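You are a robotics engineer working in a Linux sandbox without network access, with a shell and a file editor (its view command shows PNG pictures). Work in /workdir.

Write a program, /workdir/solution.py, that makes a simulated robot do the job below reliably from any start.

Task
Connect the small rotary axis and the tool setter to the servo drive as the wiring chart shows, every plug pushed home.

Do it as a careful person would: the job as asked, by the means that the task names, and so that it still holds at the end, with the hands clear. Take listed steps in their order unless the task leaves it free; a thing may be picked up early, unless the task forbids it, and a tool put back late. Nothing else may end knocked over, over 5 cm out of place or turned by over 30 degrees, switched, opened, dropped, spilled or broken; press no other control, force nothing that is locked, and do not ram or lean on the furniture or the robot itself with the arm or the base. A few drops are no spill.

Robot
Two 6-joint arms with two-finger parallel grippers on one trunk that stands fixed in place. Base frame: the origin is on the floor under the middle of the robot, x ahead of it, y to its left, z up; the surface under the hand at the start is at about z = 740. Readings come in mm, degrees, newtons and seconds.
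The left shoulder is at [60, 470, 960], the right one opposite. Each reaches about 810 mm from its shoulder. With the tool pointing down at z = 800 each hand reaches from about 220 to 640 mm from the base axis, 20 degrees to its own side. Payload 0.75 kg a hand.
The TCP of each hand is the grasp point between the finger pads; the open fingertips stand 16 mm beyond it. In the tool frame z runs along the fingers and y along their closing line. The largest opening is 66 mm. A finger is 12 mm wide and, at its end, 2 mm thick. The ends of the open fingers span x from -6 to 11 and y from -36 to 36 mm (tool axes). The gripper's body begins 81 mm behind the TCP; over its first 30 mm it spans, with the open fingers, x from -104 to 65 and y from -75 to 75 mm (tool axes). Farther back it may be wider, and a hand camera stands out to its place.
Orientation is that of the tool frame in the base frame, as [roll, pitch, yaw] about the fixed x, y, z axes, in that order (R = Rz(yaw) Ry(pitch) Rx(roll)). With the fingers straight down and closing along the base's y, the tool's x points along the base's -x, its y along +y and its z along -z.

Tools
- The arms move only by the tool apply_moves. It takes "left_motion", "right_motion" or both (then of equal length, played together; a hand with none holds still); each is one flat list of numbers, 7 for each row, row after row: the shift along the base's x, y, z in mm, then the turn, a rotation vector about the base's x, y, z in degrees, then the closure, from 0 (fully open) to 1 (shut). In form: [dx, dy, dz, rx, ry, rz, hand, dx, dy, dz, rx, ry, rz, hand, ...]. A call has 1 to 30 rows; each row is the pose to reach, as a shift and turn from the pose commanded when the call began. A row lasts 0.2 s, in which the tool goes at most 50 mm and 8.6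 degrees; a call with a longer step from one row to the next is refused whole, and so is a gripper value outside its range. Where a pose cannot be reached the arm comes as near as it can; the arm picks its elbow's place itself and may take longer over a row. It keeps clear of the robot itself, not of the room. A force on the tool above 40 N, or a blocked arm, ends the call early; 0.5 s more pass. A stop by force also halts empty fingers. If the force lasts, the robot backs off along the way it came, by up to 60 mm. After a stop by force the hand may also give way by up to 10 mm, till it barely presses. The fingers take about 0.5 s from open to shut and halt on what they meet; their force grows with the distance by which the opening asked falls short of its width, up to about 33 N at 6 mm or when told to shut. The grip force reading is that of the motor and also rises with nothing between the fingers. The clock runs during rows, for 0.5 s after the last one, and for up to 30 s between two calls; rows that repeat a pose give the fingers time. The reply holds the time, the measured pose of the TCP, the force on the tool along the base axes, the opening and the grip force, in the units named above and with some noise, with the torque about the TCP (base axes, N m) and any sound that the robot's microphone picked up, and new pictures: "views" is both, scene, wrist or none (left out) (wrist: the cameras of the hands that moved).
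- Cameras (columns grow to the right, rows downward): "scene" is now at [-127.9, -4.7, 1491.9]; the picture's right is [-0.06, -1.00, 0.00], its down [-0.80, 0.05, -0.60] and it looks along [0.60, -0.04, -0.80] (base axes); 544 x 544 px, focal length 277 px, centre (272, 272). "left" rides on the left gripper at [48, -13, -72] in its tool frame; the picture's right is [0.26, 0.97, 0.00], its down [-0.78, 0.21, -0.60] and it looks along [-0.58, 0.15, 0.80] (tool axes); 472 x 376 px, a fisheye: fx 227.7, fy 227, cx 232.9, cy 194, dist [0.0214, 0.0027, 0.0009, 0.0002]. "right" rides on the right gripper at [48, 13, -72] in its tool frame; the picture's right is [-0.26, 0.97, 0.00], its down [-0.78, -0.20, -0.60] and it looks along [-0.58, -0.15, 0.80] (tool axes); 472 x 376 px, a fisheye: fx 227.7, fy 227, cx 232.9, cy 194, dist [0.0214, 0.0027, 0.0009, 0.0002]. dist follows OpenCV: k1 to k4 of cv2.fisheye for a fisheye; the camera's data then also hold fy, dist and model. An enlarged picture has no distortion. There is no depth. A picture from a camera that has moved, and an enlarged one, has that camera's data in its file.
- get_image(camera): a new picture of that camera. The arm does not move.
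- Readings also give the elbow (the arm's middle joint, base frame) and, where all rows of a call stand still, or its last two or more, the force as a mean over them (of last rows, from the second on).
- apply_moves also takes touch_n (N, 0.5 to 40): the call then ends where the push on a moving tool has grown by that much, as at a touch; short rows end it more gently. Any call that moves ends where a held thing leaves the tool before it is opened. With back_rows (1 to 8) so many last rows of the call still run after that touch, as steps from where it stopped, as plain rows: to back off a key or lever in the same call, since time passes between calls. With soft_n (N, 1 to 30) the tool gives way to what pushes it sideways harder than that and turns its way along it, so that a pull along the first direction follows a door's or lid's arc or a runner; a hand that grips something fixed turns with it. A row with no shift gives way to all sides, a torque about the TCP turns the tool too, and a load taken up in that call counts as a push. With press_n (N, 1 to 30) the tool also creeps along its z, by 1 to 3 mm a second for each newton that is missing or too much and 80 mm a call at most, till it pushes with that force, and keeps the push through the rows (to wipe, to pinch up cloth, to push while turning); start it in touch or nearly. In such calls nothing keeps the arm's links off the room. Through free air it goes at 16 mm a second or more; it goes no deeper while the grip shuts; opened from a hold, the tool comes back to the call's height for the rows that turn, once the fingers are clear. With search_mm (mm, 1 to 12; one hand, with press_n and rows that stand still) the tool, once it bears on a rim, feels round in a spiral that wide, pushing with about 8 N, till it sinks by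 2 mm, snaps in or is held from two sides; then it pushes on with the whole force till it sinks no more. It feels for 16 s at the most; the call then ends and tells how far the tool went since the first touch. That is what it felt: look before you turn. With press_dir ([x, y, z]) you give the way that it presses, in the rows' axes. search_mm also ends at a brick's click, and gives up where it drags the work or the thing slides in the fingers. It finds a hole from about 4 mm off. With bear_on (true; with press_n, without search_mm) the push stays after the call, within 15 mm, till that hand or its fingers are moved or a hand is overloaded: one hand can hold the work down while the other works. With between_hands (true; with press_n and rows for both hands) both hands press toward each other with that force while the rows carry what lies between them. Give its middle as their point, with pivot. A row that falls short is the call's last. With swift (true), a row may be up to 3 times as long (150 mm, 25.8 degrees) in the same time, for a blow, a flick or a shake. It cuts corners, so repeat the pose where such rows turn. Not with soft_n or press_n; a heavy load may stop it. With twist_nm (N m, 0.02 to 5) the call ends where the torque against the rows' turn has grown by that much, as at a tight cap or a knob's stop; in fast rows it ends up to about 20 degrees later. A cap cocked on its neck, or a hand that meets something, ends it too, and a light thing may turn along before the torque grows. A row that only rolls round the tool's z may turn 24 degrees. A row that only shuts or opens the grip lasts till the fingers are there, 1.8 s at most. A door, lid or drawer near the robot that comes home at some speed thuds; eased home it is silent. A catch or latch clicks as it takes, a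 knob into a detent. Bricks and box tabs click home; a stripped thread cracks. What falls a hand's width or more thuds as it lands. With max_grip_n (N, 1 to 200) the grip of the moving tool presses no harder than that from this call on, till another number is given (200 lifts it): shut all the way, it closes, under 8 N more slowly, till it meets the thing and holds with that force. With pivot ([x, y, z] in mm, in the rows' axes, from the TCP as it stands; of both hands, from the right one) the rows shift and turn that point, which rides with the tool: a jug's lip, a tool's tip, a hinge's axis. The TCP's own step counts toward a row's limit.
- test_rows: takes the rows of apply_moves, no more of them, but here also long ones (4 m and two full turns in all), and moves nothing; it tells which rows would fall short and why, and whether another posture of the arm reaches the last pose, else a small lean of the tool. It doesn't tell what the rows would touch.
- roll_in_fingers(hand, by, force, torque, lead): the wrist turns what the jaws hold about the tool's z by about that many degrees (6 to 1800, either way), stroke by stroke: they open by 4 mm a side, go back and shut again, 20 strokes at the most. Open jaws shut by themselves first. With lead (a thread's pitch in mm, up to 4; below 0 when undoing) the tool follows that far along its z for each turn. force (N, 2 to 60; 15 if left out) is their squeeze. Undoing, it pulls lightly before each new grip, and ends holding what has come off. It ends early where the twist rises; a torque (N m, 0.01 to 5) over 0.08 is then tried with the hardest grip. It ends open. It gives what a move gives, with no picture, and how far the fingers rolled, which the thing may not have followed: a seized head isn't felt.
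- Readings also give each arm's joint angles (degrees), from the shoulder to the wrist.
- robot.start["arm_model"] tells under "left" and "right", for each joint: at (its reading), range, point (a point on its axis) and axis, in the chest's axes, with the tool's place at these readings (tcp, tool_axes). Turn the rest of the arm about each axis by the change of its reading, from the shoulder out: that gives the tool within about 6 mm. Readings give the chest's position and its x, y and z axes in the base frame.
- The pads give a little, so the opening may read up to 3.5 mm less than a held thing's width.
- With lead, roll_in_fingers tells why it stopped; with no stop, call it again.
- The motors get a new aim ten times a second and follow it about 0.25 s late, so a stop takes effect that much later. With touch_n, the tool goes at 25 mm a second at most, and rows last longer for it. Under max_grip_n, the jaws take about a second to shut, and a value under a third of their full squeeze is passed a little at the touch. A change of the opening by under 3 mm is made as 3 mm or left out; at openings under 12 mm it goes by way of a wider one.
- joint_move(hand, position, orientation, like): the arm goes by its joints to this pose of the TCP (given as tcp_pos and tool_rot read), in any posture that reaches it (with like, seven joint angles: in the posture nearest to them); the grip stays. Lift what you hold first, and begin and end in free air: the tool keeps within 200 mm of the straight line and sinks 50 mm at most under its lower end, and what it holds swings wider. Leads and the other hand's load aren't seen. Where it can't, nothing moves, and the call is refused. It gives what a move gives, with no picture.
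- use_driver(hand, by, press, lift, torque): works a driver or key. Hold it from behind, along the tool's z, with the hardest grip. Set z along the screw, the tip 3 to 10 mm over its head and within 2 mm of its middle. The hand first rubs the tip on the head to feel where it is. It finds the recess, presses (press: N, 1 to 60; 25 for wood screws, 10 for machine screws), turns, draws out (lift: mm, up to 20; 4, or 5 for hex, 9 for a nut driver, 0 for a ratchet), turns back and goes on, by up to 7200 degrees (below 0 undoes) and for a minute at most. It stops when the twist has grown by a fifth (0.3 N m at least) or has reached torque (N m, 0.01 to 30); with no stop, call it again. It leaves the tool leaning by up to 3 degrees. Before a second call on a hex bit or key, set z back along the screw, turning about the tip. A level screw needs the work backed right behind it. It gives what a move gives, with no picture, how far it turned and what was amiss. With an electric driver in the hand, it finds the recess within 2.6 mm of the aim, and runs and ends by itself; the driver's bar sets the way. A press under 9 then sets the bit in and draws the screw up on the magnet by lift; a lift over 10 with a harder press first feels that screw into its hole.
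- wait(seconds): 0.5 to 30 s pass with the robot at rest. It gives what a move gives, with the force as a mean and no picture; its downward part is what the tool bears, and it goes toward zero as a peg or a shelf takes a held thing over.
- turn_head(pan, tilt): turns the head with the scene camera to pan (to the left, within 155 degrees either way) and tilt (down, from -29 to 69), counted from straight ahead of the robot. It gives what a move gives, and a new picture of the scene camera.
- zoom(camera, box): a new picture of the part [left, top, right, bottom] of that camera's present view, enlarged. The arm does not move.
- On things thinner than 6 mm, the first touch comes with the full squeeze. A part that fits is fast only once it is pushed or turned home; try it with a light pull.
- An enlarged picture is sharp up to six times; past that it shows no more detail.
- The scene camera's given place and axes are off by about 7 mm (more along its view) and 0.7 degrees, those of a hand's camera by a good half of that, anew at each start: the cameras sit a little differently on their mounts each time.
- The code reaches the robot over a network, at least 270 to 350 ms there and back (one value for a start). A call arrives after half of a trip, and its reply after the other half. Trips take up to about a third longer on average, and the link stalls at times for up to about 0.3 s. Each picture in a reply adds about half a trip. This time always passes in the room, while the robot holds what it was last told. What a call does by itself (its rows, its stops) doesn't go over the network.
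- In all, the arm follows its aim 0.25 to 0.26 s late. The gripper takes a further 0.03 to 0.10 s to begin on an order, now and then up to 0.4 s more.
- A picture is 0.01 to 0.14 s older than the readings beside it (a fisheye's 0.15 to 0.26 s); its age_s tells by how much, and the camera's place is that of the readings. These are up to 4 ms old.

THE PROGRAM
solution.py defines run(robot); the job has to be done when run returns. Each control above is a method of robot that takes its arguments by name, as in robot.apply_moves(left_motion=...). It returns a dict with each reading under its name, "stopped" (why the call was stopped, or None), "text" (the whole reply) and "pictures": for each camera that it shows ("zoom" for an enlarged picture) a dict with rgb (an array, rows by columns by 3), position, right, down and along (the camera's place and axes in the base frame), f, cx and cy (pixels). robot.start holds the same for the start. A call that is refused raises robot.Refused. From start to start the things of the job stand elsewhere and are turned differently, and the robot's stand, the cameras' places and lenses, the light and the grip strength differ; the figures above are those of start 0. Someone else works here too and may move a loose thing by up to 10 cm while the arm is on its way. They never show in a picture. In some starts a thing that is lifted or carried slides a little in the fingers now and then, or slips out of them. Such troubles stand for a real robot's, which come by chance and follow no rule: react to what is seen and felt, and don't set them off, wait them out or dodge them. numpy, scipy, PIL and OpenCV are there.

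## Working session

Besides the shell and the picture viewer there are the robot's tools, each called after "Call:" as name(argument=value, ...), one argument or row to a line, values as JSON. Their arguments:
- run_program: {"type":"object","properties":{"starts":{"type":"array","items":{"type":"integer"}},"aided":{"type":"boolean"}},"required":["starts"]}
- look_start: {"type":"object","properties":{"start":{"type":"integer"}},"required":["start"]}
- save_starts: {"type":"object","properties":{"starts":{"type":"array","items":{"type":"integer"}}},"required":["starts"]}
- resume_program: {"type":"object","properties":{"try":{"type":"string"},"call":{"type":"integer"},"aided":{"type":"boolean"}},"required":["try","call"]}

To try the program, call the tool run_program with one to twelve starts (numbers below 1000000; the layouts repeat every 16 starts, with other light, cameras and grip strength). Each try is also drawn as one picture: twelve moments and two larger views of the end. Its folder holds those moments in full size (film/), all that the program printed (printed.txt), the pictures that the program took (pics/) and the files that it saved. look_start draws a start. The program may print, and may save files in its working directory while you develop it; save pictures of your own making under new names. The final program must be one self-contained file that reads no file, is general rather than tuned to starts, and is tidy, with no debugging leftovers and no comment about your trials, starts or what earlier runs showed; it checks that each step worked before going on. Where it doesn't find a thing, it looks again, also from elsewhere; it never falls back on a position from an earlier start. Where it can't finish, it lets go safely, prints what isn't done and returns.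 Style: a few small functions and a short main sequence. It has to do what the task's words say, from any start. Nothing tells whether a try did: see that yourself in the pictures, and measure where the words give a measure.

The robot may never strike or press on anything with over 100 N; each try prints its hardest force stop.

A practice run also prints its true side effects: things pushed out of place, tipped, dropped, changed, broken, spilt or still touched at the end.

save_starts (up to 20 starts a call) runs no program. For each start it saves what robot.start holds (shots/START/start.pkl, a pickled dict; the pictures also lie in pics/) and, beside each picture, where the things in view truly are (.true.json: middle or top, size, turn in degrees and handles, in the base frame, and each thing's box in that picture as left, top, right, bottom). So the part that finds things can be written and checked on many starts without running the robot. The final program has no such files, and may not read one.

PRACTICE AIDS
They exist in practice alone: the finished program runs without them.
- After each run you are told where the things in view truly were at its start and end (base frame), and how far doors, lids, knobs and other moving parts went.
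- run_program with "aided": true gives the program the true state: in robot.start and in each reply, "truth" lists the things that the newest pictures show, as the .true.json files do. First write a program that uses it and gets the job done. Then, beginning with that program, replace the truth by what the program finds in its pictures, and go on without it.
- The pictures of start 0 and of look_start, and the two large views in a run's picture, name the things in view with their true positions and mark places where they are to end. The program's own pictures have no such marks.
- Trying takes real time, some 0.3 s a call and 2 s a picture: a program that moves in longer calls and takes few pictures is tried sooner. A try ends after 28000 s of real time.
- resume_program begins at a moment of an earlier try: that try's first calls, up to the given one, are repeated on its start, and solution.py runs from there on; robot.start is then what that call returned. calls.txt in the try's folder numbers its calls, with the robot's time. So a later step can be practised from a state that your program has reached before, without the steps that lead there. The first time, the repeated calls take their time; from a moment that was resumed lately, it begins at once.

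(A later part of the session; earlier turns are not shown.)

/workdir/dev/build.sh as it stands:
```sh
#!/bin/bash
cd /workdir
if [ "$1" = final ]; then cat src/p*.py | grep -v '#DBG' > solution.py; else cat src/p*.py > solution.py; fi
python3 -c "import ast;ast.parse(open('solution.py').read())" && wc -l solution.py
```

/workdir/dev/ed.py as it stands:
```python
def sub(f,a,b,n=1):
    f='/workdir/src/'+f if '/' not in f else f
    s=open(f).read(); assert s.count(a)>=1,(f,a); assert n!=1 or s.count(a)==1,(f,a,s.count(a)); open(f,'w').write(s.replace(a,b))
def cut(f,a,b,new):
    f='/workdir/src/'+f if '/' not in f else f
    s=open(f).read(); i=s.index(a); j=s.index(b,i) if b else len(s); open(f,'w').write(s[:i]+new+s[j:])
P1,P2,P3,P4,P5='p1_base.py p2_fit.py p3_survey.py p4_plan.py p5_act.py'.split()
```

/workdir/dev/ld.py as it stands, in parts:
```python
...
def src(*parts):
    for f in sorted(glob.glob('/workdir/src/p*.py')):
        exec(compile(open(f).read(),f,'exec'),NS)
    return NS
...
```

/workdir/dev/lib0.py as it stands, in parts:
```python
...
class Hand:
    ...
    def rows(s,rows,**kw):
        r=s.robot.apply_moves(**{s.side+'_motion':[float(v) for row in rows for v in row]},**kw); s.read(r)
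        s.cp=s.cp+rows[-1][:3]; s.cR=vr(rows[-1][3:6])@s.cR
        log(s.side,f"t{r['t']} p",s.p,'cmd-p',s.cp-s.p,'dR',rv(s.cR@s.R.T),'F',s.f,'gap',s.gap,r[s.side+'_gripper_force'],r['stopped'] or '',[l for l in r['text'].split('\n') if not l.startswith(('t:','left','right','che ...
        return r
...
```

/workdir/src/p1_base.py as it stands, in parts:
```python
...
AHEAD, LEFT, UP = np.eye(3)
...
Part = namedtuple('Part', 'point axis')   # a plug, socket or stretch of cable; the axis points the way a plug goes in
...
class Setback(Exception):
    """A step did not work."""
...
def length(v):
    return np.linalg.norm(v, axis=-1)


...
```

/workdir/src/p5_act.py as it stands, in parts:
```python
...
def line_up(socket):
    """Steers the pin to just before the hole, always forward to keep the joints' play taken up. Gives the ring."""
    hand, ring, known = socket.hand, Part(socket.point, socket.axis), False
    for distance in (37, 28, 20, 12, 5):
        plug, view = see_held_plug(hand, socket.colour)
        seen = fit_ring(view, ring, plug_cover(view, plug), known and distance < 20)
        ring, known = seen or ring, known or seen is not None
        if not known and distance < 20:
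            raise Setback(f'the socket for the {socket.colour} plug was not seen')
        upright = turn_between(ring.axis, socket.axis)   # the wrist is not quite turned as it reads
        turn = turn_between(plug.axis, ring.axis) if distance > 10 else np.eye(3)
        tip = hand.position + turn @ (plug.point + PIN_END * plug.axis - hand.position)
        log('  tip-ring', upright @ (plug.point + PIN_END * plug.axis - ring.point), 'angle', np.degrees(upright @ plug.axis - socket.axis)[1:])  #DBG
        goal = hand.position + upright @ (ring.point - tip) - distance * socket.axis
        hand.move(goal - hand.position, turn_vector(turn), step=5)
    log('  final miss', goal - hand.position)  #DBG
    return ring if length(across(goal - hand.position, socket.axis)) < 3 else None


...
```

Call:
run_program(
  starts=[80,81,82,83,85,87,88,90,91,92,94,95],
  aided=true,
)

```text
start 80: the program ran to its end; ended at 776 s after 494 calls; force stops 0; side effects: none; picture: runs/036_start80/film.png
truly, at the start (base frame, mm): orange lead middle [417.0, -2.0, 744.0]; orange plug middle [360.0, 233.0, 748.0], turned 15.0 degrees; orange plug middle [477.0, -235.0, 748.0], turned 8.0 degrees; green lead middle [337.0, -83.0, 743.0]; green plug middle [323.0, 159.0, 748.0], turned 3.0 degrees; green plug middle [352.0, -325.0, 748.0], turned 3.0 degrees; blue lead middle [453.0, -103.0, 743.0]; blue plug middle [460.0, 137.0, 748.0], turned 3.0 degrees; blue plug middle [447.0, -343.0, 748.0], turned 2.0 degrees; yellow lead middle [455.0, 131.0, 744.0]; yellow plug middle [471.0, -29.0, 751.0], turned 66.0 degrees; stepped top jaw middle [343.0, 445.0, 760.0], turned 3.0 degrees; stepped top jaw middle [428.0, 445.0, 760.0], turned -4.0 degrees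; wiring chart middle [715.0, -112.0, 873.0], turned -90.0 degrees
truly, at the end (base frame, mm): orange lead middle [389.0, -123.0, 760.0]; orange plug middle [487.0, -70.0, 788.0], turned -92.0 degrees; orange plug middle [486.0, -260.0, 788.0], turned 85.0 degrees; green lead middle [402.0, -138.0, 766.0]; green plug middle [487.0, 38.0, 789.0], turned -96.0 degrees; green plug middle [487.0, -314.0, 788.0], turned 87.0 degrees; blue lead middle [367.0, -134.0, 765.0]; blue plug middle [487.0, -16.0, 788.0], turned -93.0 degrees; blue plug middle [487.0, -206.0, 789.0], turned 82.0 degrees; yellow lead middle [436.0, 173.0, 753.0]; yellow plug middle [487.0, 91.0, 788.0], turned 92.0 degrees; stepped top jaw middle [343.0, 445.0, 760.0], turned 3.0 degrees; master jaw middle [335.0, 530.0, 759.0], turned -6.0 degrees; stepped top jaw middle [428.0, 445.0, 760.0], turned -4.0 degrees; master jaw middle [420.0, 530.0, 759.0], turned 7.0 degrees; stepped top jaw middle [513.0, 445.0, 760.0], turned 9.0 degrees
the yellow plug has moved too far in the fingers
the fingers did not get round the yellow plug
All seven plugs are home.

start 81: the program ran to its end; ended at 712 s after 404 calls; force stops 0; side effects: none; picture: runs/036_start81/film.png
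truly, at the start (base frame, mm): orange lead middle [235.0, 22.0, 743.0]; orange plug middle [234.0, 265.0, 748.0], turned 0.0 degrees; orange plug middle [237.0, -220.0, 748.0], turned 0.0 degrees; green lead middle [275.0, 109.0, 743.0]; green plug middle [271.0, 351.0, 748.0], turned 1.0 degrees; green plug middle [280.0, -134.0, 748.0], turned 1.0 degrees; blue lead middle [383.0, 130.0, 743.0]; blue plug middle [384.0, 373.0, 748.0], turned 0.0 degrees; blue plug middle [382.0, -112.0, 748.0], turned 0.0 degrees; yellow lead middle [390.0, 243.0, 746.0]; yellow plug middle [389.0, 87.0, 748.0], turned -2.0 degrees; wiring chart middle [675.0, -5.0, 873.0], turned -86.0 degrees
truly, at the end (base frame, mm): orange lead middle [315.0, -78.0, 760.0]; orange plug middle [437.0, 28.0, 788.0], turned -88.0 degrees; orange plug middle [437.0, -160.0, 787.0], turned -95.0 degrees; green lead middle [352.0, -43.0, 767.0]; green plug middle [437.0, 137.0, 789.0], turned -96.0 degrees; green plug middle [437.0, -214.0, 789.0], turned 84.0 degrees; blue lead middle [319.0, -25.0, 756.0]; blue plug middle [437.0, 83.0, 788.0], turned -87.0 degrees; blue plug middle [437.0, -107.0, 789.0], turned 87.0 degrees; yellow lead middle [383.0, 271.0, 757.0]; yellow plug middle [436.0, 191.0, 789.0], turned 88.0 degrees; stepped top jaw middle [293.0, 545.0, 760.0], turned 3.0 degrees; rest pad middle [327.0, -627.0, 761.0], turned -90.0 degrees; stepped top jaw middle [378.0, 545.0, 760.0], turned -4.0 degrees; locating pin middle [373.0, -627.0, 769.0], turned -90.0 degrees; heel post middle [327.0, -669.0, 771.0], turned -90.0 degrees
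a plug was not carried freely: stopped in row 8 (left hand): the held thing left the tool; the commanded pose is now the measured one
All seven plugs are home.

start 82: the program ran to its end; ended at 706 s after 424 calls; force stops 0; side effects: none; picture: runs/036_start82/film.png
truly, at the start (base frame, mm): orange lead middle [326.0, 118.0, 743.0]; orange plug middle [276.0, 355.0, 748.0], turned 12.0 degrees; orange plug middle [377.0, -119.0, 748.0], turned 12.0 degrees; green lead middle [261.0, -33.0, 743.0]; green plug middle [272.0, 210.0, 748.0], turned -3.0 degrees; green plug middle [250.0, -275.0, 748.0], turned -3.0 degrees; blue lead middle [418.0, -48.0, 743.0]; blue plug middle [416.0, 194.0, 748.0], turned 1.0 degrees; blue plug middle [421.0, -291.0, 748.0], turned 1.0 degrees; yellow lead middle [395.0, 246.0, 744.0]; yellow plug middle [400.0, 91.0, 748.0], turned -1.0 degrees; wiring chart middle [672.0, 58.0, 873.0], turned -90.0 degrees
truly, at the end (base frame, mm): orange lead middle [336.0, -25.0, 761.0]; orange plug middle [437.0, 30.0, 789.0], turned -94.0 degrees; orange plug middle [437.0, -161.0, 789.0], turned -88.0 degrees; green lead middle [351.0, -39.0, 767.0]; green plug middle [437.0, 138.0, 788.0], turned -96.0 degrees; green plug middle [437.0, -214.0, 787.0], turned 97.0 degrees; blue lead middle [348.0, -36.0, 759.0]; blue plug middle [437.0, 84.0, 788.0], turned -93.0 degrees; blue plug middle [436.0, -107.0, 788.0], turned 92.0 degrees; yellow lead middle [387.0, 275.0, 753.0]; yellow plug middle [437.0, 191.0, 789.0], turned 87.0 degrees; stepped top jaw middle [293.0, 545.0, 760.0], turned 3.0 degrees; rest pad middle [327.0, -627.0, 761.0], turned -90.0 degrees; stepped top jaw middle [378.0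, 545.0, 760.0], turned -4.0 degrees; locating pin middle [373.0, -627.0, 769.0], turned -90.0 degrees; heel post middle [327.0, -669.0, 771.0], turned -90.0 degrees
All seven plugs are home.

start 83: the program ran to its end; ended at 519 s after 310 calls; force stops 0; side effects: none; picture: runs/036_start83/film.png
truly, at the start (base frame, mm): orange lead middle [301.0, 37.0, 743.0]; orange plug middle [304.0, 280.0, 748.0], turned -1.0 degrees; orange plug middle [298.0, -205.0, 748.0], turned -1.0 degrees; green lead middle [375.0, 20.0, 743.0]; green plug middle [361.0, 262.0, 748.0], turned 3.0 degrees; green plug middle [388.0, -222.0, 748.0], turned 3.0 degrees; blue lead middle [454.0, 61.0, 743.0]; blue plug middle [452.0, 303.0, 748.0], turned 0.0 degrees; blue plug middle [455.0, -182.0, 748.0], turned 0.0 degrees; yellow lead middle [498.0, 218.0, 744.0]; yellow plug middle [477.0, 51.0, 748.0], turned -3.0 degrees; stepped top jaw middle [393.0, 545.0, 760.0], turned 3.0 degrees; stepped top jaw middle [478.0, 545.0, 760.0], turned -4.0 degrees; stepped top jaw middle [563.0, 546.0, 760.0], turned 9.0 degrees; wiring chart middle [777.0, 22.0, 873.0], turned -93.0 degrees
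truly, at the end (base frame, mm): orange lead middle [418.0, -67.0, 760.0]; orange plug middle [537.0, 30.0, 789.0], turned -93.0 degrees; orange plug middle [537.0, -160.0, 789.0], turned 84.0 degrees; green lead middle [452.0, -40.0, 766.0]; green plug middle [537.0, 137.0, 789.0], turned -100.0 degrees; green plug middle [537.0, -214.0, 788.0], turned 88.0 degrees; blue lead middle [419.0, -25.0, 757.0]; blue plug middle [537.0, 84.0, 789.0], turned -95.0 degrees; blue plug middle [537.0, -105.0, 788.0], turned 87.0 degrees; yellow lead middle [481.0, 264.0, 756.0]; yellow plug middle [537.0, 191.0, 788.0], turned 88.0 degrees; stepped top jaw middle [393.0, 545.0, 760.0], turned 3.0 degrees; rest pad middle [427.0, -627.0, 761.0], turned -90.0 degrees; master jaw middle [385.0, 630.0, 759.0], turned -6.0 degrees; heel post middle [427.0, -669.0, 771.0], turned -90.0 degrees; stepped top jaw middle [478.0, 545.0, 760.0], turned -4.0 degrees
the blue plug is not where it was
All seven plugs are home.

start 85: the program ran to its end; ended at 1323 s after 841 calls; force stops 0; side effects: none; picture: runs/036_start85/film.png
truly, at the start (base frame, mm): orange lead middle [293.0, 72.0, 743.0]; orange plug middle [298.0, 314.0, 748.0], turned -1.0 degrees; orange plug middle [289.0, -171.0, 748.0], turned -1.0 degrees; green lead middle [382.0, -26.0, 743.0]; green plug middle [327.0, 210.0, 748.0], turned 13.0 degrees; green plug middle [436.0, -263.0, 748.0], turned 13.0 degrees; blue lead middle [480.0, -102.0, 743.0]; blue plug middle [488.0, 140.0, 748.0], turned -2.0 degrees; blue plug middle [472.0, -345.0, 748.0], turned -2.0 degrees; yellow lead middle [446.0, 180.0, 744.0]; yellow plug middle [435.0, 17.0, 748.0], turned -4.0 degrees
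truly, at the end (base frame, mm): orange lead middle [324.0, -143.0, 753.0]; orange plug middle [390.0, -9.0, 753.0], turned -94.0 degrees; orange plug middle [487.0, -210.0, 788.0], turned 90.0 degrees; green lead middle [408.0, -80.0, 758.0]; green plug middle [486.0, 86.0, 787.0], turned -83.0 degrees; green plug middle [487.0, -263.0, 788.0], turned 90.0 degrees; blue lead middle [394.0, -63.0, 760.0]; blue plug middle [487.0, 33.0, 788.0], turned -88.0 degrees; blue plug middle [487.0, -156.0, 788.0], turned 90.0 degrees; yellow lead middle [439.0, 231.0, 758.0]; yellow plug middle [487.0, 142.0, 788.0], turned -86.0 degrees; stepped top jaw middle [343.0, 495.0, 760.0], turned 3.0 degrees; master jaw middle [335.0, 580.0, 759.0], turned -6.0 degrees; stepped top jaw middle [428.0, 495.0, 760.0], turned -4.0 degrees; master jaw middle [420.0, 580.0, 759.0], turned 7.0 degrees; rest pad middle [377.0, -677.0, 761.0], turned -90.0 degrees
the socket for the yellow plug was not seen
the socket for the blue plug was not seen
the socket for the orange plug was not seen
the socket for the orange plug was not seen
the socket for the orange plug was not seen
the socket for the orange plug was not seen
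the socket for the orange plug was not seen
the socket for the orange plug was not seen
the socket for the orange plug was not seen
the socket for the orange plug was not seen
the socket for the orange plug was not seen
the socket for the orange plug was not seen
the left hand did not get a grip
the socket for the orange plug was not seen
Not done: socket 4 from the left (orange)

start 87: the program ran to its end; ended at 742 s after 445 calls; force stops 0; side effects: none; picture: runs/036_start87/film.png
truly, at the start (base frame, mm): orange lead middle [250.0, -103.0, 743.0]; orange plug middle [240.0, 139.0, 748.0], turned 2.0 degrees; orange plug middle [260.0, -345.0, 748.0], turned 2.0 degrees; green lead middle [451.0, -101.0, 743.0]; green plug middle [471.0, 141.0, 748.0], turned -5.0 degrees; green plug middle [430.0, -343.0, 748.0], turned -5.0 degrees; blue lead middle [352.0, -70.0, 743.0]; blue plug middle [316.0, 170.0, 748.0], turned 8.0 degrees; blue plug middle [388.0, -310.0, 748.0], turned 8.0 degrees; yellow lead middle [449.0, 120.0, 744.0]; yellow plug middle [433.0, -47.0, 748.0], turned -1.0 degrees; wiring chart middle [727.0, -32.0, 873.0], turned -93.0 degrees
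truly, at the end (base frame, mm): orange lead middle [364.0, -174.0, 762.0]; orange plug middle [487.0, -70.0, 787.0], turned -92.0 degrees; orange plug middle [487.0, -260.0, 788.0], turned 90.0 degrees; green lead middle [414.0, -139.0, 760.0]; green plug middle [487.0, 37.0, 789.0], turned -93.0 degrees; green plug middle [486.0, -314.0, 788.0], turned 93.0 degrees; blue lead middle [366.0, -126.0, 759.0]; blue plug middle [487.0, -17.0, 788.0], turned -92.0 degrees; blue plug middle [486.0, -207.0, 787.0], turned 99.0 degrees; yellow lead middle [435.0, 173.0, 754.0]; yellow plug middle [487.0, 91.0, 789.0], turned 85.0 degrees; stepped top jaw middle [343.0, 445.0, 760.0], turned 3.0 degrees; master jaw middle [335.0, 530.0, 759.0], turned -6.0 degrees; stepped top jaw middle [428.0, 445.0, 760.0], turned -4.0 degrees; master jaw middle [420.0, 530.0, 759.0], turned 7.0 degrees; stepped top jaw middle [513.0, 445.0, 760.0], turned 9.0 degrees
the green plug has moved too far in the fingers
All seven plugs are home.

start 88: the program ran to its end; ended at 496 s after 318 calls; force stops 0; side effects: none; picture: runs/036_start88/film.png
truly, at the start (base frame, mm): orange lead middle [277.0, 121.0, 743.0]; orange plug middle [266.0, 363.0, 748.0], turned 3.0 degrees; orange plug middle [287.0, -122.0, 748.0], turned 2.0 degrees; green lead middle [291.0, 12.0, 744.0]; green plug middle [327.0, 250.0, 748.0], turned -9.0 degrees; green plug middle [249.0, -225.0, 748.0], turned -6.0 degrees; blue lead middle [356.0, -28.0, 743.0]; blue plug middle [373.0, 214.0, 748.0], turned -4.0 degrees; blue plug middle [338.0, -270.0, 748.0], turned -4.0 degrees; yellow lead middle [462.0, 220.0, 744.0]; yellow plug middle [464.0, 55.0, 748.0], turned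 -6.0 degrees; wiring chart middle [731.0, -3.0, 873.0], turned -91.0 degrees
truly, at the end (base frame, mm): orange lead middle [366.0, -77.0, 760.0]; orange plug middle [487.0, 30.0, 789.0], turned -97.0 degrees; orange plug middle [487.0, -160.0, 788.0], turned 90.0 degrees; green lead middle [401.0, -42.0, 764.0]; green plug middle [487.0, 137.0, 788.0], turned -90.0 degrees; green plug middle [487.0, -214.0, 788.0], turned 91.0 degrees; blue lead middle [370.0, -24.0, 756.0]; blue plug middle [487.0, 83.0, 789.0], turned 96.0 degrees; blue plug middle [487.0, -106.0, 789.0], turned 89.0 degrees; yellow lead middle [434.0, 274.0, 754.0]; yellow plug middle [487.0, 191.0, 787.0], turned 92.0 degrees; stepped top jaw middle [343.0, 545.0, 760.0], turned 3.0 degrees; rest pad middle [377.0, -627.0, 761.0], turned -90.0 degrees; stepped top jaw middle [428.0, 545.0, 760.0], turned -4.0 degrees; master jaw middle [335.0, 630.0, 759.0], turned -6.0 degrees; locating pin middle [423.0, -627.0, 769.0], turned -90.0 degrees
All seven plugs are home.

start 90: the program ran to its end; ended at 564 s after 317 calls; force stops 0; side effects: none; picture: runs/036_start90/film.png
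truly, at the start (base frame, mm): orange lead middle [322.0, 172.0, 743.0]; orange plug middle [389.0, 405.0, 748.0], turned -16.0 degrees; orange plug middle [257.0, -61.0, 748.0], turned -15.0 degrees; green lead middle [326.0, 77.0, 744.0]; green plug middle [323.0, 318.0, 748.0], turned 8.0 degrees; green plug middle [321.0, -165.0, 748.0], turned 0.0 degrees; blue lead middle [418.0, 35.0, 743.0]; blue plug middle [456.0, 275.0, 748.0], turned -9.0 degrees; blue plug middle [381.0, -204.0, 748.0], turned -9.0 degrees; yellow lead middle [463.0, 261.0, 747.0]; yellow plug middle [480.0, 96.0, 748.0], turned 7.0 degrees
truly, at the end (base frame, mm): orange lead middle [367.0, -28.0, 758.0]; orange plug middle [487.0, 79.0, 787.0], turned -82.0 degrees; orange plug middle [487.0, -110.0, 789.0], turned 83.0 degrees; green lead middle [405.0, 8.0, 763.0]; green plug middle [487.0, 187.0, 789.0], turned -98.0 degrees; green plug middle [487.0, -164.0, 789.0], turned 85.0 degrees; blue lead middle [387.0, 17.0, 759.0]; blue plug middle [487.0, 133.0, 789.0], turned -92.0 degrees; blue plug middle [486.0, -56.0, 788.0], turned 93.0 degrees; yellow lead middle [433.0, 319.0, 755.0]; yellow plug middle [487.0, 241.0, 789.0], turned 80.0 degrees; rest pad middle [377.0, -577.0, 761.0], turned -90.0 degrees; heel post middle [377.0, -619.0, 771.0], turned -90.0 degrees; locating pin middle [423.0, -577.0, 769.0], turned -90.0 degrees; stepped top jaw middle [343.0, 595.0, 760.0], turned 3.0 degrees; stepped top jaw middle [428.0, 595.0, 760.0], turned -4.0 degrees
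All seven plugs are home.

start 91: the program ran to its end; ended at 649 s after 372 calls; force stops 0; side effects: none; picture: runs/036_start91/film.png
truly, at the start (base frame, mm): orange lead middle [347.0, 172.0, 743.0]; orange plug middle [340.0, 414.0, 748.0], turned 2.0 degrees; orange plug middle [354.0, -71.0, 748.0], turned 2.0 degrees; green lead middle [479.0, 166.0, 743.0]; green plug middle [469.0, 407.0, 748.0], turned 3.0 degrees; green plug middle [497.0, -73.0, 748.0], turned 8.0 degrees; blue lead middle [437.0, 76.0, 743.0]; blue plug middle [371.0, 311.0, 748.0], turned 16.0 degrees; blue plug middle [503.0, -159.0, 748.0], turned 20.0 degrees; yellow lead middle [509.0, 273.0, 747.0]; yellow plug middle [542.0, 116.0, 748.0], turned 15.0 degrees
truly, at the end (base frame, mm): orange lead middle [417.0, -14.0, 760.0]; orange plug middle [537.0, 79.0, 787.0], turned -85.0 degrees; orange plug middle [536.0, -110.0, 788.0], turned 92.0 degrees; green lead middle [457.0, 6.0, 759.0]; green plug middle [537.0, 187.0, 788.0], turned -92.0 degrees; green plug middle [538.0, -164.0, 788.0], turned 90.0 degrees; blue lead middle [418.0, 24.0, 759.0]; blue plug middle [536.0, 134.0, 789.0], turned -97.0 degrees; blue plug middle [537.0, -56.0, 788.0], turned 89.0 degrees; yellow lead middle [480.0, 316.0, 756.0]; yellow plug middle [537.0, 241.0, 789.0], turned 85.0 degrees; rest pad middle [427.0, -577.0, 761.0], turned -90.0 degrees; stepped top jaw middle [393.0, 595.0, 760.0], turned 3.0 degrees; heel post middle [427.0, -619.0, 771.0], turned -90.0 degrees; locating pin middle [473.0, -577.0, 769.0], turned -90.0 degrees; stepped top jaw middle [478.0, 595.0, 760.0], turned -4.0 degrees
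All seven plugs are home.

start 92: the program ran to its end; ended at 633 s after 363 calls; force stops 0; side effects: none; picture: runs/036_start92/film.png
truly, at the start (base frame, mm): orange lead middle [242.0, 50.0, 743.0]; orange plug middle [239.0, 293.0, 748.0], turned 1.0 degrees; orange plug middle [245.0, -192.0, 748.0], turned 1.0 degrees; green lead middle [354.0, 156.0, 743.0]; green plug middle [369.0, 396.0, 748.0], turned -4.0 degrees; green plug middle [333.0, -84.0, 748.0], turned -4.0 degrees; blue lead middle [360.0, 70.0, 744.0]; blue plug middle [318.0, 307.0, 748.0], turned 11.0 degrees; blue plug middle [397.0, -168.0, 748.0], turned 10.0 degrees; yellow lead middle [470.0, 265.0, 744.0]; yellow plug middle [482.0, 99.0, 748.0], turned -2.0 degrees; wiring chart middle [730.0, 81.0, 873.0], turned -88.0 degrees
truly, at the end (base frame, mm): orange lead middle [366.0, -25.0, 760.0]; orange plug middle [487.0, 79.0, 789.0], turned -96.0 degrees; orange plug middle [487.0, -110.0, 788.0], turned 110.0 degrees; green lead middle [401.0, 8.0, 766.0]; green plug middle [487.0, 187.0, 787.0], turned -78.0 degrees; green plug middle [487.0, -164.0, 789.0], turned 85.0 degrees; blue lead middle [368.0, 26.0, 756.0]; blue plug middle [487.0, 133.0, 789.0], turned -95.0 degrees; blue plug middle [487.0, -56.0, 788.0], turned 92.0 degrees; yellow lead middle [435.0, 321.0, 755.0]; yellow plug middle [487.0, 240.0, 789.0], turned 85.0 degrees; rest pad middle [377.0, -577.0, 761.0], turned -90.0 degrees; heel post middle [377.0, -619.0, 771.0], turned -90.0 degrees; stepped top jaw middle [343.0, 595.0, 760.0], turned 3.0 degrees; locating pin middle [423.0, -577.0, 769.0], turned -90.0 degrees; stepped top jaw middle [428.0, 595.0, 760.0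], turned -4.0 degrees
All seven plugs are home.

start 94: the program ran to its end; ended at 610 s after 377 calls; force stops 0; side effects: none; picture: runs/036_start94/film.png
truly, at the start (base frame, mm): orange lead middle [291.0, -5.0, 743.0]; orange plug middle [339.0, 233.0, 748.0], turned -11.0 degrees; orange plug middle [244.0, -242.0, 748.0], turned -11.0 degrees; green lead middle [372.0, -5.0, 743.0]; green plug middle [409.0, 232.0, 748.0], turned -6.0 degrees; green plug middle [329.0, -242.0, 748.0], turned -9.0 degrees; blue lead middle [371.0, -114.0, 744.0]; blue plug middle [369.0, 125.0, 748.0], turned -6.0 degrees; blue plug middle [364.0, -355.0, 748.0], turned 0.0 degrees; yellow lead middle [443.0, 144.0, 744.0]; yellow plug middle [435.0, -14.0, 748.0], turned -7.0 degrees; wiring chart middle [729.0, -72.0, 873.0], turned -88.0 degrees
truly, at the end (base frame, mm): orange lead middle [367.0, -160.0, 757.0]; orange plug middle [487.0, -70.0, 787.0], turned -91.0 degrees; orange plug middle [488.0, -260.0, 788.0], turned -91.0 degrees; green lead middle [402.0, -140.0, 771.0]; green plug middle [486.0, 38.0, 789.0], turned -96.0 degrees; green plug middle [487.0, -314.0, 789.0], turned 77.0 degrees; blue lead middle [377.0, -129.0, 760.0]; blue plug middle [487.0, -16.0, 788.0], turned -93.0 degrees; blue plug middle [487.0, -206.0, 789.0], turned 83.0 degrees; yellow lead middle [436.0, 173.0, 753.0]; yellow plug middle [486.0, 91.0, 788.0], turned 89.0 degrees; stepped top jaw middle [343.0, 445.0, 760.0], turned 3.0 degrees; master jaw middle [335.0, 530.0, 759.0], turned -6.0 degrees; stepped top jaw middle [428.0, 445.0, 760.0], turned -4.0 degrees; master jaw middle [420.0, 530.0, 759.0], turned 7.0 degrees; stepped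 top jaw middle [513.0, 446.0, 760.0], turned 9.0 degrees
All seven plugs are home.

start 95: the program ran to its end; ended at 700 s after 438 calls; force stops 0; side effects: none; picture: runs/036_start95/film.png
truly, at the start (base frame, mm): orange lead middle [341.0, 65.0, 743.0]; orange plug middle [346.0, 307.0, 748.0], turned -1.0 degrees; orange plug middle [336.0, -178.0, 748.0], turned -1.0 degrees; green lead middle [493.0, 180.0, 743.0]; green plug middle [476.0, 422.0, 748.0], turned 4.0 degrees; green plug middle [507.0, -61.0, 748.0], turned 6.0 degrees; blue lead middle [501.0, -6.0, 744.0]; blue plug middle [458.0, 227.0, 748.0], turned 5.0 degrees; blue plug middle [541.0, -242.0, 748.0], turned 10.0 degrees; yellow lead middle [533.0, 243.0, 744.0]; yellow plug middle [545.0, 72.0, 748.0], turned 0.0 degrees; locating pin middle [427.0, -703.0, 769.0], turned -90.0 degrees; heel post middle [427.0, -619.0, 771.0], turned -90.0 degrees; heel post middle [473.0, -703.0, 771.0], turned -90.0 degrees; rest pad middle [427.0, -577.0, 761.0], turned -90.0 degrees; pin holder middle [450.0, -640.0, 748.0], turned -90.0 degrees
truly, at the end (base frame, mm): orange lead middle [416.0, -28.0, 759.0]; orange plug middle [537.0, 79.0, 788.0], turned -87.0 degrees; orange plug middle [537.0, -110.0, 788.0], turned 95.0 degrees; green lead middle [454.0, 12.0, 760.0]; green plug middle [537.0, 187.0, 787.0], turned -90.0 degrees; green plug middle [537.0, -164.0, 788.0], turned -90.0 degrees; blue lead middle [417.0, 23.0, 757.0]; blue plug middle [537.0, 132.0, 788.0], turned -89.0 degrees; blue plug middle [537.0, -56.0, 788.0], turned 95.0 degrees; yellow lead middle [479.0, 309.0, 754.0]; yellow plug middle [536.0, 242.0, 789.0], turned 82.0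 degrees; rest pad middle [427.0, -577.0, 761.0], turned -90.0 degrees; heel post middle [427.0, -619.0, 771.0], turned -90.0 degrees; stepped top jaw middle [393.0, 595.0, 760.0], turned 3.0 degrees; locating pin middle [473.0, -577.0, 769.0], turned -90.0 degrees; pin holder middle [450.0, -640.0, 748.0], turned -90.0 degrees
the blue plug has moved too far in the fingers
All seven plugs are home.
```

```bash
cd /workdir; grep -n -E "offset|fingertips" runs/036_start85/log.txt | cut -c1-200; grep -E "fit_ring|SETBACK|INSPECT" runs/036_start85/log.txt | head -70 | cut -c1-150
```

```text
4:  fingertips left [-0.5 -3.8  1.4] 1.81
8:offset left [ 6.5 -1.5  2.6] [[512.4 150.8 786. ]
14:  fingertips right [-3.2  0.3  3.5] 0.02
18:offset right [ 3.5 10.2 -2.4] [[ 511.  -144.6  786. ]
  fit_ring #20 [516.4 142.8 786.1] [-4.7 -5.3] score 0.51 share 0.47
  fit_ring #21 [516.7 143.1 785.7] [-2.6 -6. ] score 0.54 share 0.52
  fit_ring #22 [514.  143.4 786.8] [-6.4 -5.2] score 0.52 share 0.47
  fit_ring #23 [516.8 144.2 785.8] [-2.8 -6.5] score 0.56 share 0.55
SETBACK the socket for the yellow plug was not seen
  fit_ring #33 [517.2 143.8 785.8] [-6.2 -7. ] score 0.48 share 0.42
  fit_ring #34 [516.9 144.1 786.5] [-6.1 -6.8] score 0.53 share 0.51
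  fit_ring #35 [516.4 144.5 786.7] [-3.1 -7. ] score 0.59 share 0.58
  fit_ring #36 [516.3 143.5 786.1] [-3.1 -7. ] score 0.55 share 0.46
  fit_ring #37 [516.4 143.9 786.6] [-3.1 -7. ] score 0.50 share 0.41
INSPECT yellow left True 10.75
  fit_ring #77 [ 509.4 -146.6  786.1] [-1.3 -0.6] score 0.90 share 0.93
  fit_ring #78 [ 509.8 -146.5  785.8] [-1.3 -1. ] score 0.89 share 0.91
  fit_ring #79 [ 509.8 -146.7  785.8] [-1.4 -1.6] score 0.82 share 0.77
  fit_ring #80 [ 509.8 -146.5  785.7] [-1.4 -1.6] score 0.68 share 0.69
  fit_ring #81 [ 509.8 -146.4  785.7] [-1.4 -1.6] score 0.55 share 0.56
INSPECT blue right True 11.00
  fit_ring #85 [519.8  35.5 784.2] [-1.  -8.7] score 0.43 share 0.29
  fit_ring #86 [519.1  35.3 785. ] [ 1.2 -8.6] score 0.51 share 0.45
  fit_ring #87 [517.5  35.9 785.5] [-3.5 -6.8] score 0.51 share 0.48
  fit_ring #88 [517.6  36.1 785.4] [-4.5 -7.2] score 0.53 share 0.48
SETBACK the socket for the blue plug was not seen
  fit_ring #98 [536.6  37.5 779.2] [  3.2 -17.3] score 0.42 share 0.29
  fit_ring #99 [516.5  34.9 786.3] [-4.3 -5.5] score 0.46 share 0.44
  fit_ring #100 [515.7  35.5 786.5] [-3.  -5.8] score 0.52 share 0.56
  fit_ring #101 [515.7  35.2 786.8] [-3.  -5.8] score 0.53 share 0.44
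  fit_ring #102 [515.7  35.4 786.7] [-3.  -5.8] score 0.47 share 0.38
INSPECT blue left True 10.75
  fit_ring #119 [ 509.6 -254.8  785.7] [-1.3 -0.4] score 0.88 share 1.00
  fit_ring #120 [ 509.6 -254.9  785.7] [-1.3 -0.1] score 0.89 share 0.93
  fit_ring #121 [ 509.3 -254.6  785.7] [-1.4  0. ] score 0.81 share 0.77
  fit_ring #122 [ 509.3 -254.4  785.8] [-1.4  0. ] score 0.64 share 0.65
  fit_ring #123 [ 509.3 -254.2  785.6] [-1.4  0. ] score 0.56 share 0.55
INSPECT green right True 10.75
  fit_ring #127 [506.8  88.8 788.4] [-10.6  -0.1] score 0.43 share 0.31
  fit_ring #128 [507.2  88.7 789.1] [-6.7  1.9] score 0.48 share 0.37
  fit_ring #129 [517.1  90.3 786.1] [-4.1 -6.5] score 0.59 share 0.59
  fit_ring #130 [517.   89.5 786. ] [-4.1 -6.5] score 0.53 share 0.44
  fit_ring #131 [516.9  89.7 785.6] [-4.1 -6.5] score 0.43 share 0.36
INSPECT green left True 11.50
  fit_ring #161 [ 509.8 -200.8  786.2] [-1.1 -0.5] score 0.88 share 0.94
  fit_ring #162 [ 509.7 -200.8  785.6] [-1.2 -0.9] score 0.88 share 0.93
  fit_ring #163 [ 509.8 -200.9  785.8] [-1.4 -0.6] score 0.83 share 0.78
  fit_ring #164 [ 509.8 -200.4  785.8] [-1.4 -0.6] score 0.71 share 0.69
  fit_ring #165 [ 509.8 -200.4  785.5] [-1.4 -0.6] score 0.60 share 0.56
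INSPECT orange right True 11.00
  fit_ring #169 [526.7 -19.5 783.6] [ -1.  -16.9] score 0.46 share 0.36
  fit_ring #170 [520.4 -19.5 786.4] [-2.2 -7.8] score 0.48 share 0.38
  fit_ring #171 [522.7 -19.  785.5] [  4.3 -10.5] score 0.44 share 0.31
  fit_ring #172 [514.8 -18.9 788.3] [-4.6 -2.5] score 0.49 share 0.42
SETBACK the socket for the orange plug was not seen
  fit_ring #182 [503.9 -20.  791.8] [-4.5  4.3] score 0.42 share 0.25
  fit_ring #183 [515.4 -19.3 788.2] [-7.1 -1.8] score 0.49 share 0.42
  fit_ring #184 [507.7 -19.5 791.5] [0.5 3. ] score 0.46 share 0.29
  fit_ring #185 [515.  -18.7 788.3] [-7.8 -1.7] score 0.49 share 0.45
SETBACK the socket for the orange plug was not seen
  fit_ring #195 [521.5 -19.7 786.1] [ -2.8 -10. ] score 0.45 share 0.41
  fit_ring #196 [529.  -19.2 783.5] [ -2.8 -16.8] score 0.42 share 0.29
  fit_ring #197 [519.3 -19.  786.9] [-4.9 -5.9] score 0.49 share 0.43
  fit_ring #198 [518.4 -18.8 787.2] [-3.  -5.3] score 0.44 share 0.33
SETBACK the socket for the orange plug was not seen
  fit_ring #208 [518.1 -19.2 786.1] [-2.8 -5.4] score 0.48 share 0.49
  fit_ring #209 [519.3 -18.6 785.9] [-6.4 -8.6] score 0.44 share 0.38
  fit_ring #210 [520.  -18.6 786. ] [ 4.5 -9.3] score 0.47 share 0.44
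  fit_ring #211 [518.3 -18.6 786.5] [ 0.4 -7.9] score 0.46 share 0.43
SETBACK the socket for the orange plug was not seen
  fit_ring #221 [518.8 -19.5 786.3] [-1.1 -7.5] score 0.42 share 0.35
  fit_ring #222 [522.7 -19.1 785.2] [ -0.1 -14.1] score 0.43 share 0.39
  fit_ring #223 [504.4 -19.8 791. ] [-8.   2.9] score 0.44 share 0.27
  fit_ring #224 [518.4 -18.7 786.7] [-5.  -6.2] score 0.49 share 0.44
```

```bash
cd /workdir; cat dev/multi.py; python3 dev/multi.py 500 036_85:21,170,196,162
```

```text
import sys; sys.path.insert(0,'/workdir/dev')
from ld import *; globals().update(src())
size=int(sys.argv[1]); ims=[]
for spec in sys.argv[2:]:
    r,ns=spec.split(':'); d=runs(r.replace('_','_start'))[0]; K=pickle.load(open(d+'/out.pkl','rb'))
    for n in map(int,ns.split(',')):
        cs=[]; txt=f'{r} #{n}'; v=None
        for name,k,pos,*a in K:
            if k!=n: continue
            v=view(d,k,pos)
            if name=='plug': cs+=plug_outline(v,Part(*a[3])); txt+=f' p{a[4]:.2f}'
            if name=='ring': cs+=ring_outline(v,Part(*a[2])); txt+=f' r{a[3]:.2f}'
        ims.append(draw(v or view(d,n),cs,size,txt))
sheet(ims,min(len(ims),1900//size))
```

View /workdir/dev/a.png

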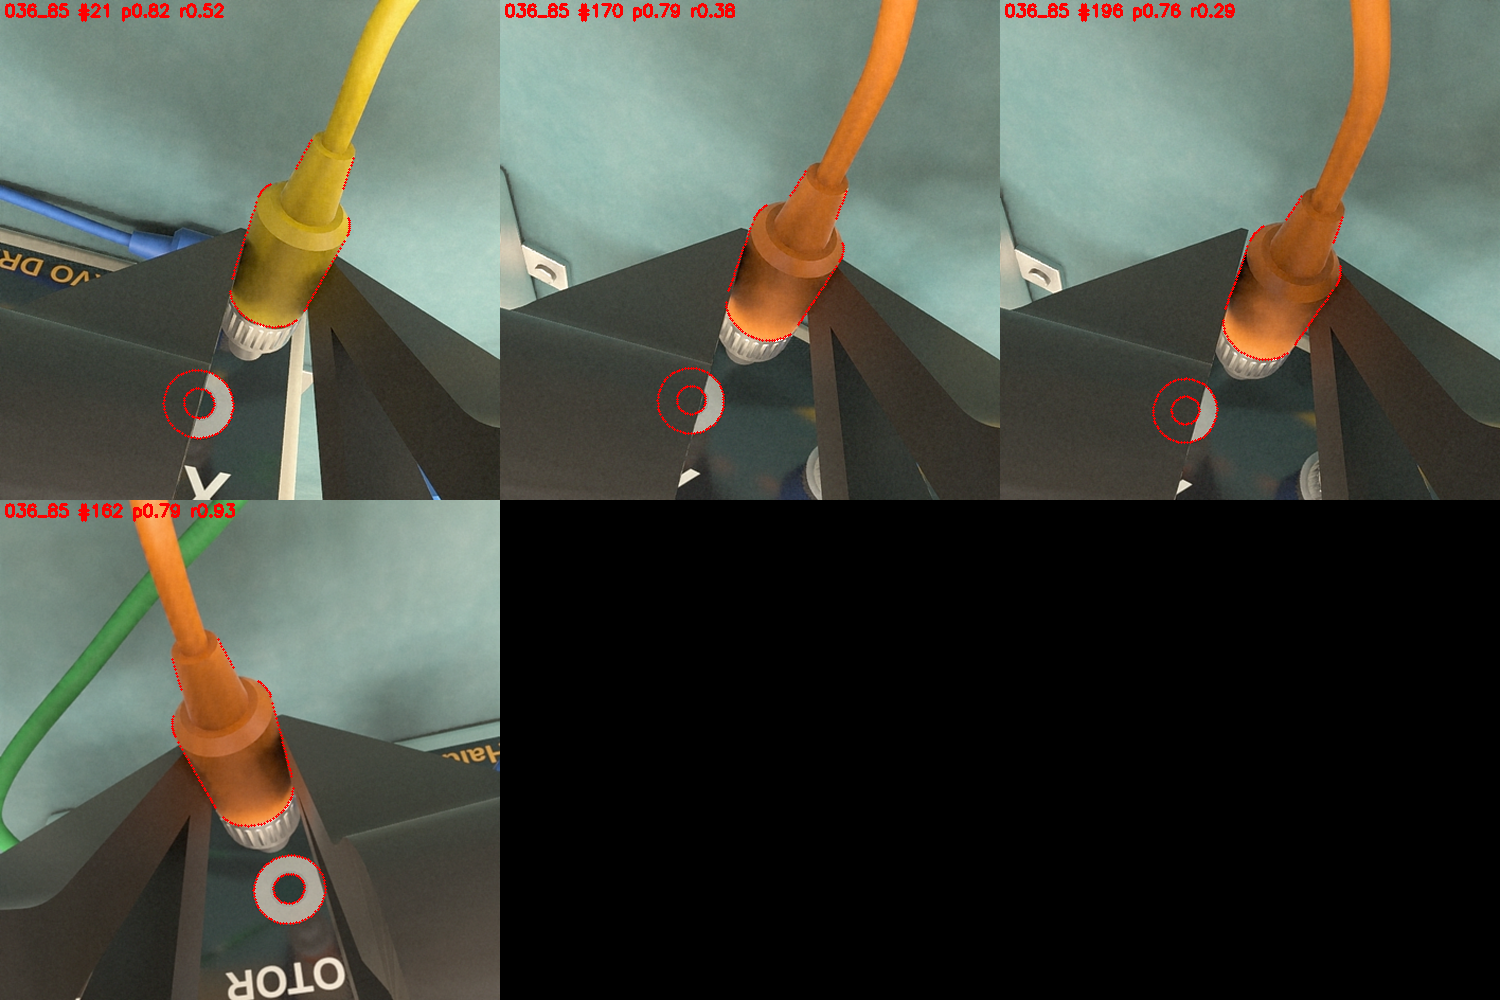

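```bash
cd /workdir; cat > dev/t46.py <<'E'
import sys; sys.path.insert(0,'/workdir/dev')
from ld import *; globals().update(src())
import glob
R={0:[],1:[]}
for d in sorted(glob.glob('/workdir/runs/03[136]_*')):
    K=pickle.load(open(d+'/out.pkl','rb')); rows=[k[-1] for k in K if k[0]=='panel']
    if len(rows)<2: continue
    S=np.vstack(rows[-2:]); last=-9
    for k in K:
        if k[0]=='ring':
            g=np.array(k[3][0]); r=np.array(k[5][0]); i=length(S-g).argmin()
            if k[1]>last+1: R[int(i>3)].append((r[1]-S[i,1],r[2]-S[i,2],r[0]-S[i,0],k[6],i,d[-11:]))
            last=k[1]
for h in R:
    a=np.array([r[:5] for r in R[h]]); print('hand',h,len(a)); 
    for lo,hi in ((-30,-8),(-8,-6),(-6,-4),(-4,-2),(-2,0),(0,2),(2,4),(4,6),(6,8),(8,30)):
        m=(a[:,0]>=lo)&(a[:,0]<hi)
        if m.any(): print('  dy',lo,hi,m.sum(),'share',np.percentile(a[m,3],[0,25,50])*100)
    print('  by socket',[ (int(i),round(float(a[a[:,4]==i,0].mean()),1),round(float(a[a[:,4]==i,0].std()),1)) for i in np.unique(a[:,4])],'dz',np.percentile(a[a[:,3]>.55,1],[0,5,50,95,100]),'dx',np.percentile(a[a[:,3]>.55,2],[0,5,50,95,100]))
E
python3 dev/t46.py
```

```text
hand 0 165
  dy -30 -8 15 share [25.  33.3 38.9]
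  dy -8 -6 10 share [22.2 44.  55.6]
  dy -6 -4 8 share [28.7 48.6 68.5]
  dy -4 -2 10 share [64.8 69.9 79.6]
  dy -2 0 33 share [73.1 81.5 85.2]
  dy 0 2 23 share [32.4 82.4 88. ]
  dy 2 4 36 share [51.9 87.5 99.5]
  dy 4 6 16 share [64.8 91.2 94.9]
  dy 6 8 8 share [ 99.1 100.  100. ]
  dy 8 30 6 share [ 98.1  99.3 100. ]
  by socket [(0, 0.0, 4.8), (1, 1.0, 3.9), (2, 0.8, 4.2), (3, -1.1, 5.4)] dz [-4.6 -3.1  0.2  2.4  4. ] dx [-8.9 -4.2  0.7  5.1  6.3]
hand 1 115
  dy -30 -8 2 share [100. 100. 100.]
  dy -8 -6 8 share [ 95.4 100.  100. ]
  dy -6 -4 17 share [ 92.6 100.  100. ]
  dy -4 -2 23 share [79.6 87.  93.5]
  dy -2 0 27 share [82.4 85.6 88. ]
  dy 0 2 19 share [37.  73.6 82.4]
  dy 2 4 12 share [71.3 74.8 80.6]
  dy 4 6 5 share [62.  65.7 67.6]
  dy 6 8 1 share [63. 63. 63.]
  dy 8 30 1 share [80.6 80.6 80.6]
  by socket [(4, -1.8, 3.8), (5, -1.4, 3.5), (6, -1.3, 3.8)] dz [-4.3 -2.7  0.2  3.2  4.8] dx [-4.9 -2.8  1.3  5.5  8.3]
```

```bash
cd /workdir; python3 - <<'E'
import sys; sys.path.insert(0,'dev')
from ed import *
sub(P5,'''        if not known and distance < 20:
            raise Setback(f'the socket for the {socket.colour} plug was not seen')
''','''        if not known:
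            if distance < 20:
                raise Setback(f'the socket for the {socket.colour} plug was not seen')
            ring = Part(ring.point - 5 * hand.side * LEFT, ring.axis)   # the finger under the camera may hide it
''')
E
dev/build.sh; cat dev/sum.sh; for s in 80 81 87 95; do echo == $s; grep -B7 "SETBACK" runs/036_start$s/log.txt | grep -E "SETBACK|gripped|held|miss|fit_plug" | cut -c1-170; done
```

```text
1307 solution.py
#!/bin/bash
# summary of a run's log
for d in "$@"; do echo "== $d"; grep 'PLUG\|TOW\|JOINT\|SETBACK\|CHECK\|CRASH\|PUSH\|INSPECT\|  miss \[\|gripped\|  held' /workdir/runs/$d/log.txt | awk '/^  miss/{printf " m%s", substr($0,8); next} /gripped/{printf " G%s", substr($0,11,16); next} /^  held/{printf " h(%d,%d,%.0f r%d)", $2,$3,$5,$7; next} /^PUSH/{printf "\n   PUSH %s %s %s st%s", $2,$3,$5,$7; next} /^INSPECT/{printf " home=%s %s", $4,$5; next} {printf "\n%s", $0}' | tr -s ' ' | cut -c1-230; echo; done
== 80
  miss [ 1.2 -1.1  3.5]
  fit_plug #17 yellow [470.5 -36.1 743.9] -87.92 3.62 score 0.83 share 0.85 
  gripped [ 7.   1.6 16. ] [-89.6  -1.6  44.4] 15.00
  fit_plug #18 yellow [435.4 -34.  815.2] -87.95 2.02 score 0.87 share 0.84 
SETBACK the yellow plug has moved too far in the fingers
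  fit_plug #27 yellow [395.5 -31.7 735.8] -91.89 -2.29 score 0.93 share 0.87 
  fit_plug #28 yellow [394.8 -32.7 735.1] -92.25 -2.42 score 0.88 share 0.86 
  miss [ 5.3 -3.8  2. ]
SETBACK the fingers did not get round the yellow plug
== 81
  fit_plug #44 blue [ 368.9 -118.5  833.3] -92.66 -0.89 score 0.90 share 0.79 
  held -10.38 19.17 depth 11.10 roll 0 gap 15.60 28.90
  fit_plug #45 blue [375.9 376.7 832.5] 89.80 0.82 score 0.80 share 0.79 
  held -10.70 25.38 depth 10.96 roll 0 gap 15.50 29.00
    r t: 169.5 by [-22.   -2.6  -7.3] [-9.9  9.  92.1] p [ 354.1 -109.5  844.3] F [-0.2  0.  -0.8] gap 15.60 29.20 stopped in row 8 (left hand): the held thing left the t
    l t: 169.5 by [ -31.  -188.1   -6.4] [  8.1   9.4 -89.3] p [355.2 267.9 844.2] F [ 0.5  1.4 -0.4] gap 0.00 23.00 stopped in row 8 (left hand): the held thing left the
SETBACK a plug was not carried freely: stopped in row 8 (left hand): the held thing left the tool; the commanded pose is now the measured one
== 87
  fit_plug #110 green [368.7  90.2 746.5] 57.02 -0.26 score 0.87 share 0.78 
  gripped [ 4.1  1.5 10.2] [-90.2  -0.1  43.1] 15.40
  fit_plug #111 green [ 417.3 -364.8  834.2] -67.05 -0.26 score 0.89 share 0.82 
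  held -7.36 25.91 depth 10.93 roll 0 gap 15.40 32.80
  fit_plug #112 green [368.6  92.4 823.3] 57.48 20.15 score 0.68 share 0.86 
SETBACK the green plug has moved too far in the fingers
== 95
  fit_plug #58 blue [402.6 228.9 748.7] 72.83 -4.93 score 0.75 share 0.73 
  gripped [2.2 0.7 6.5] [-88.1   3.   47.3] 15.90
  fit_plug #59 blue [ 509.6 -199.7  835.6] -53.78 14.95 score 0.81 share 0.72 
SETBACK the blue plug has moved too far in the fingers
```

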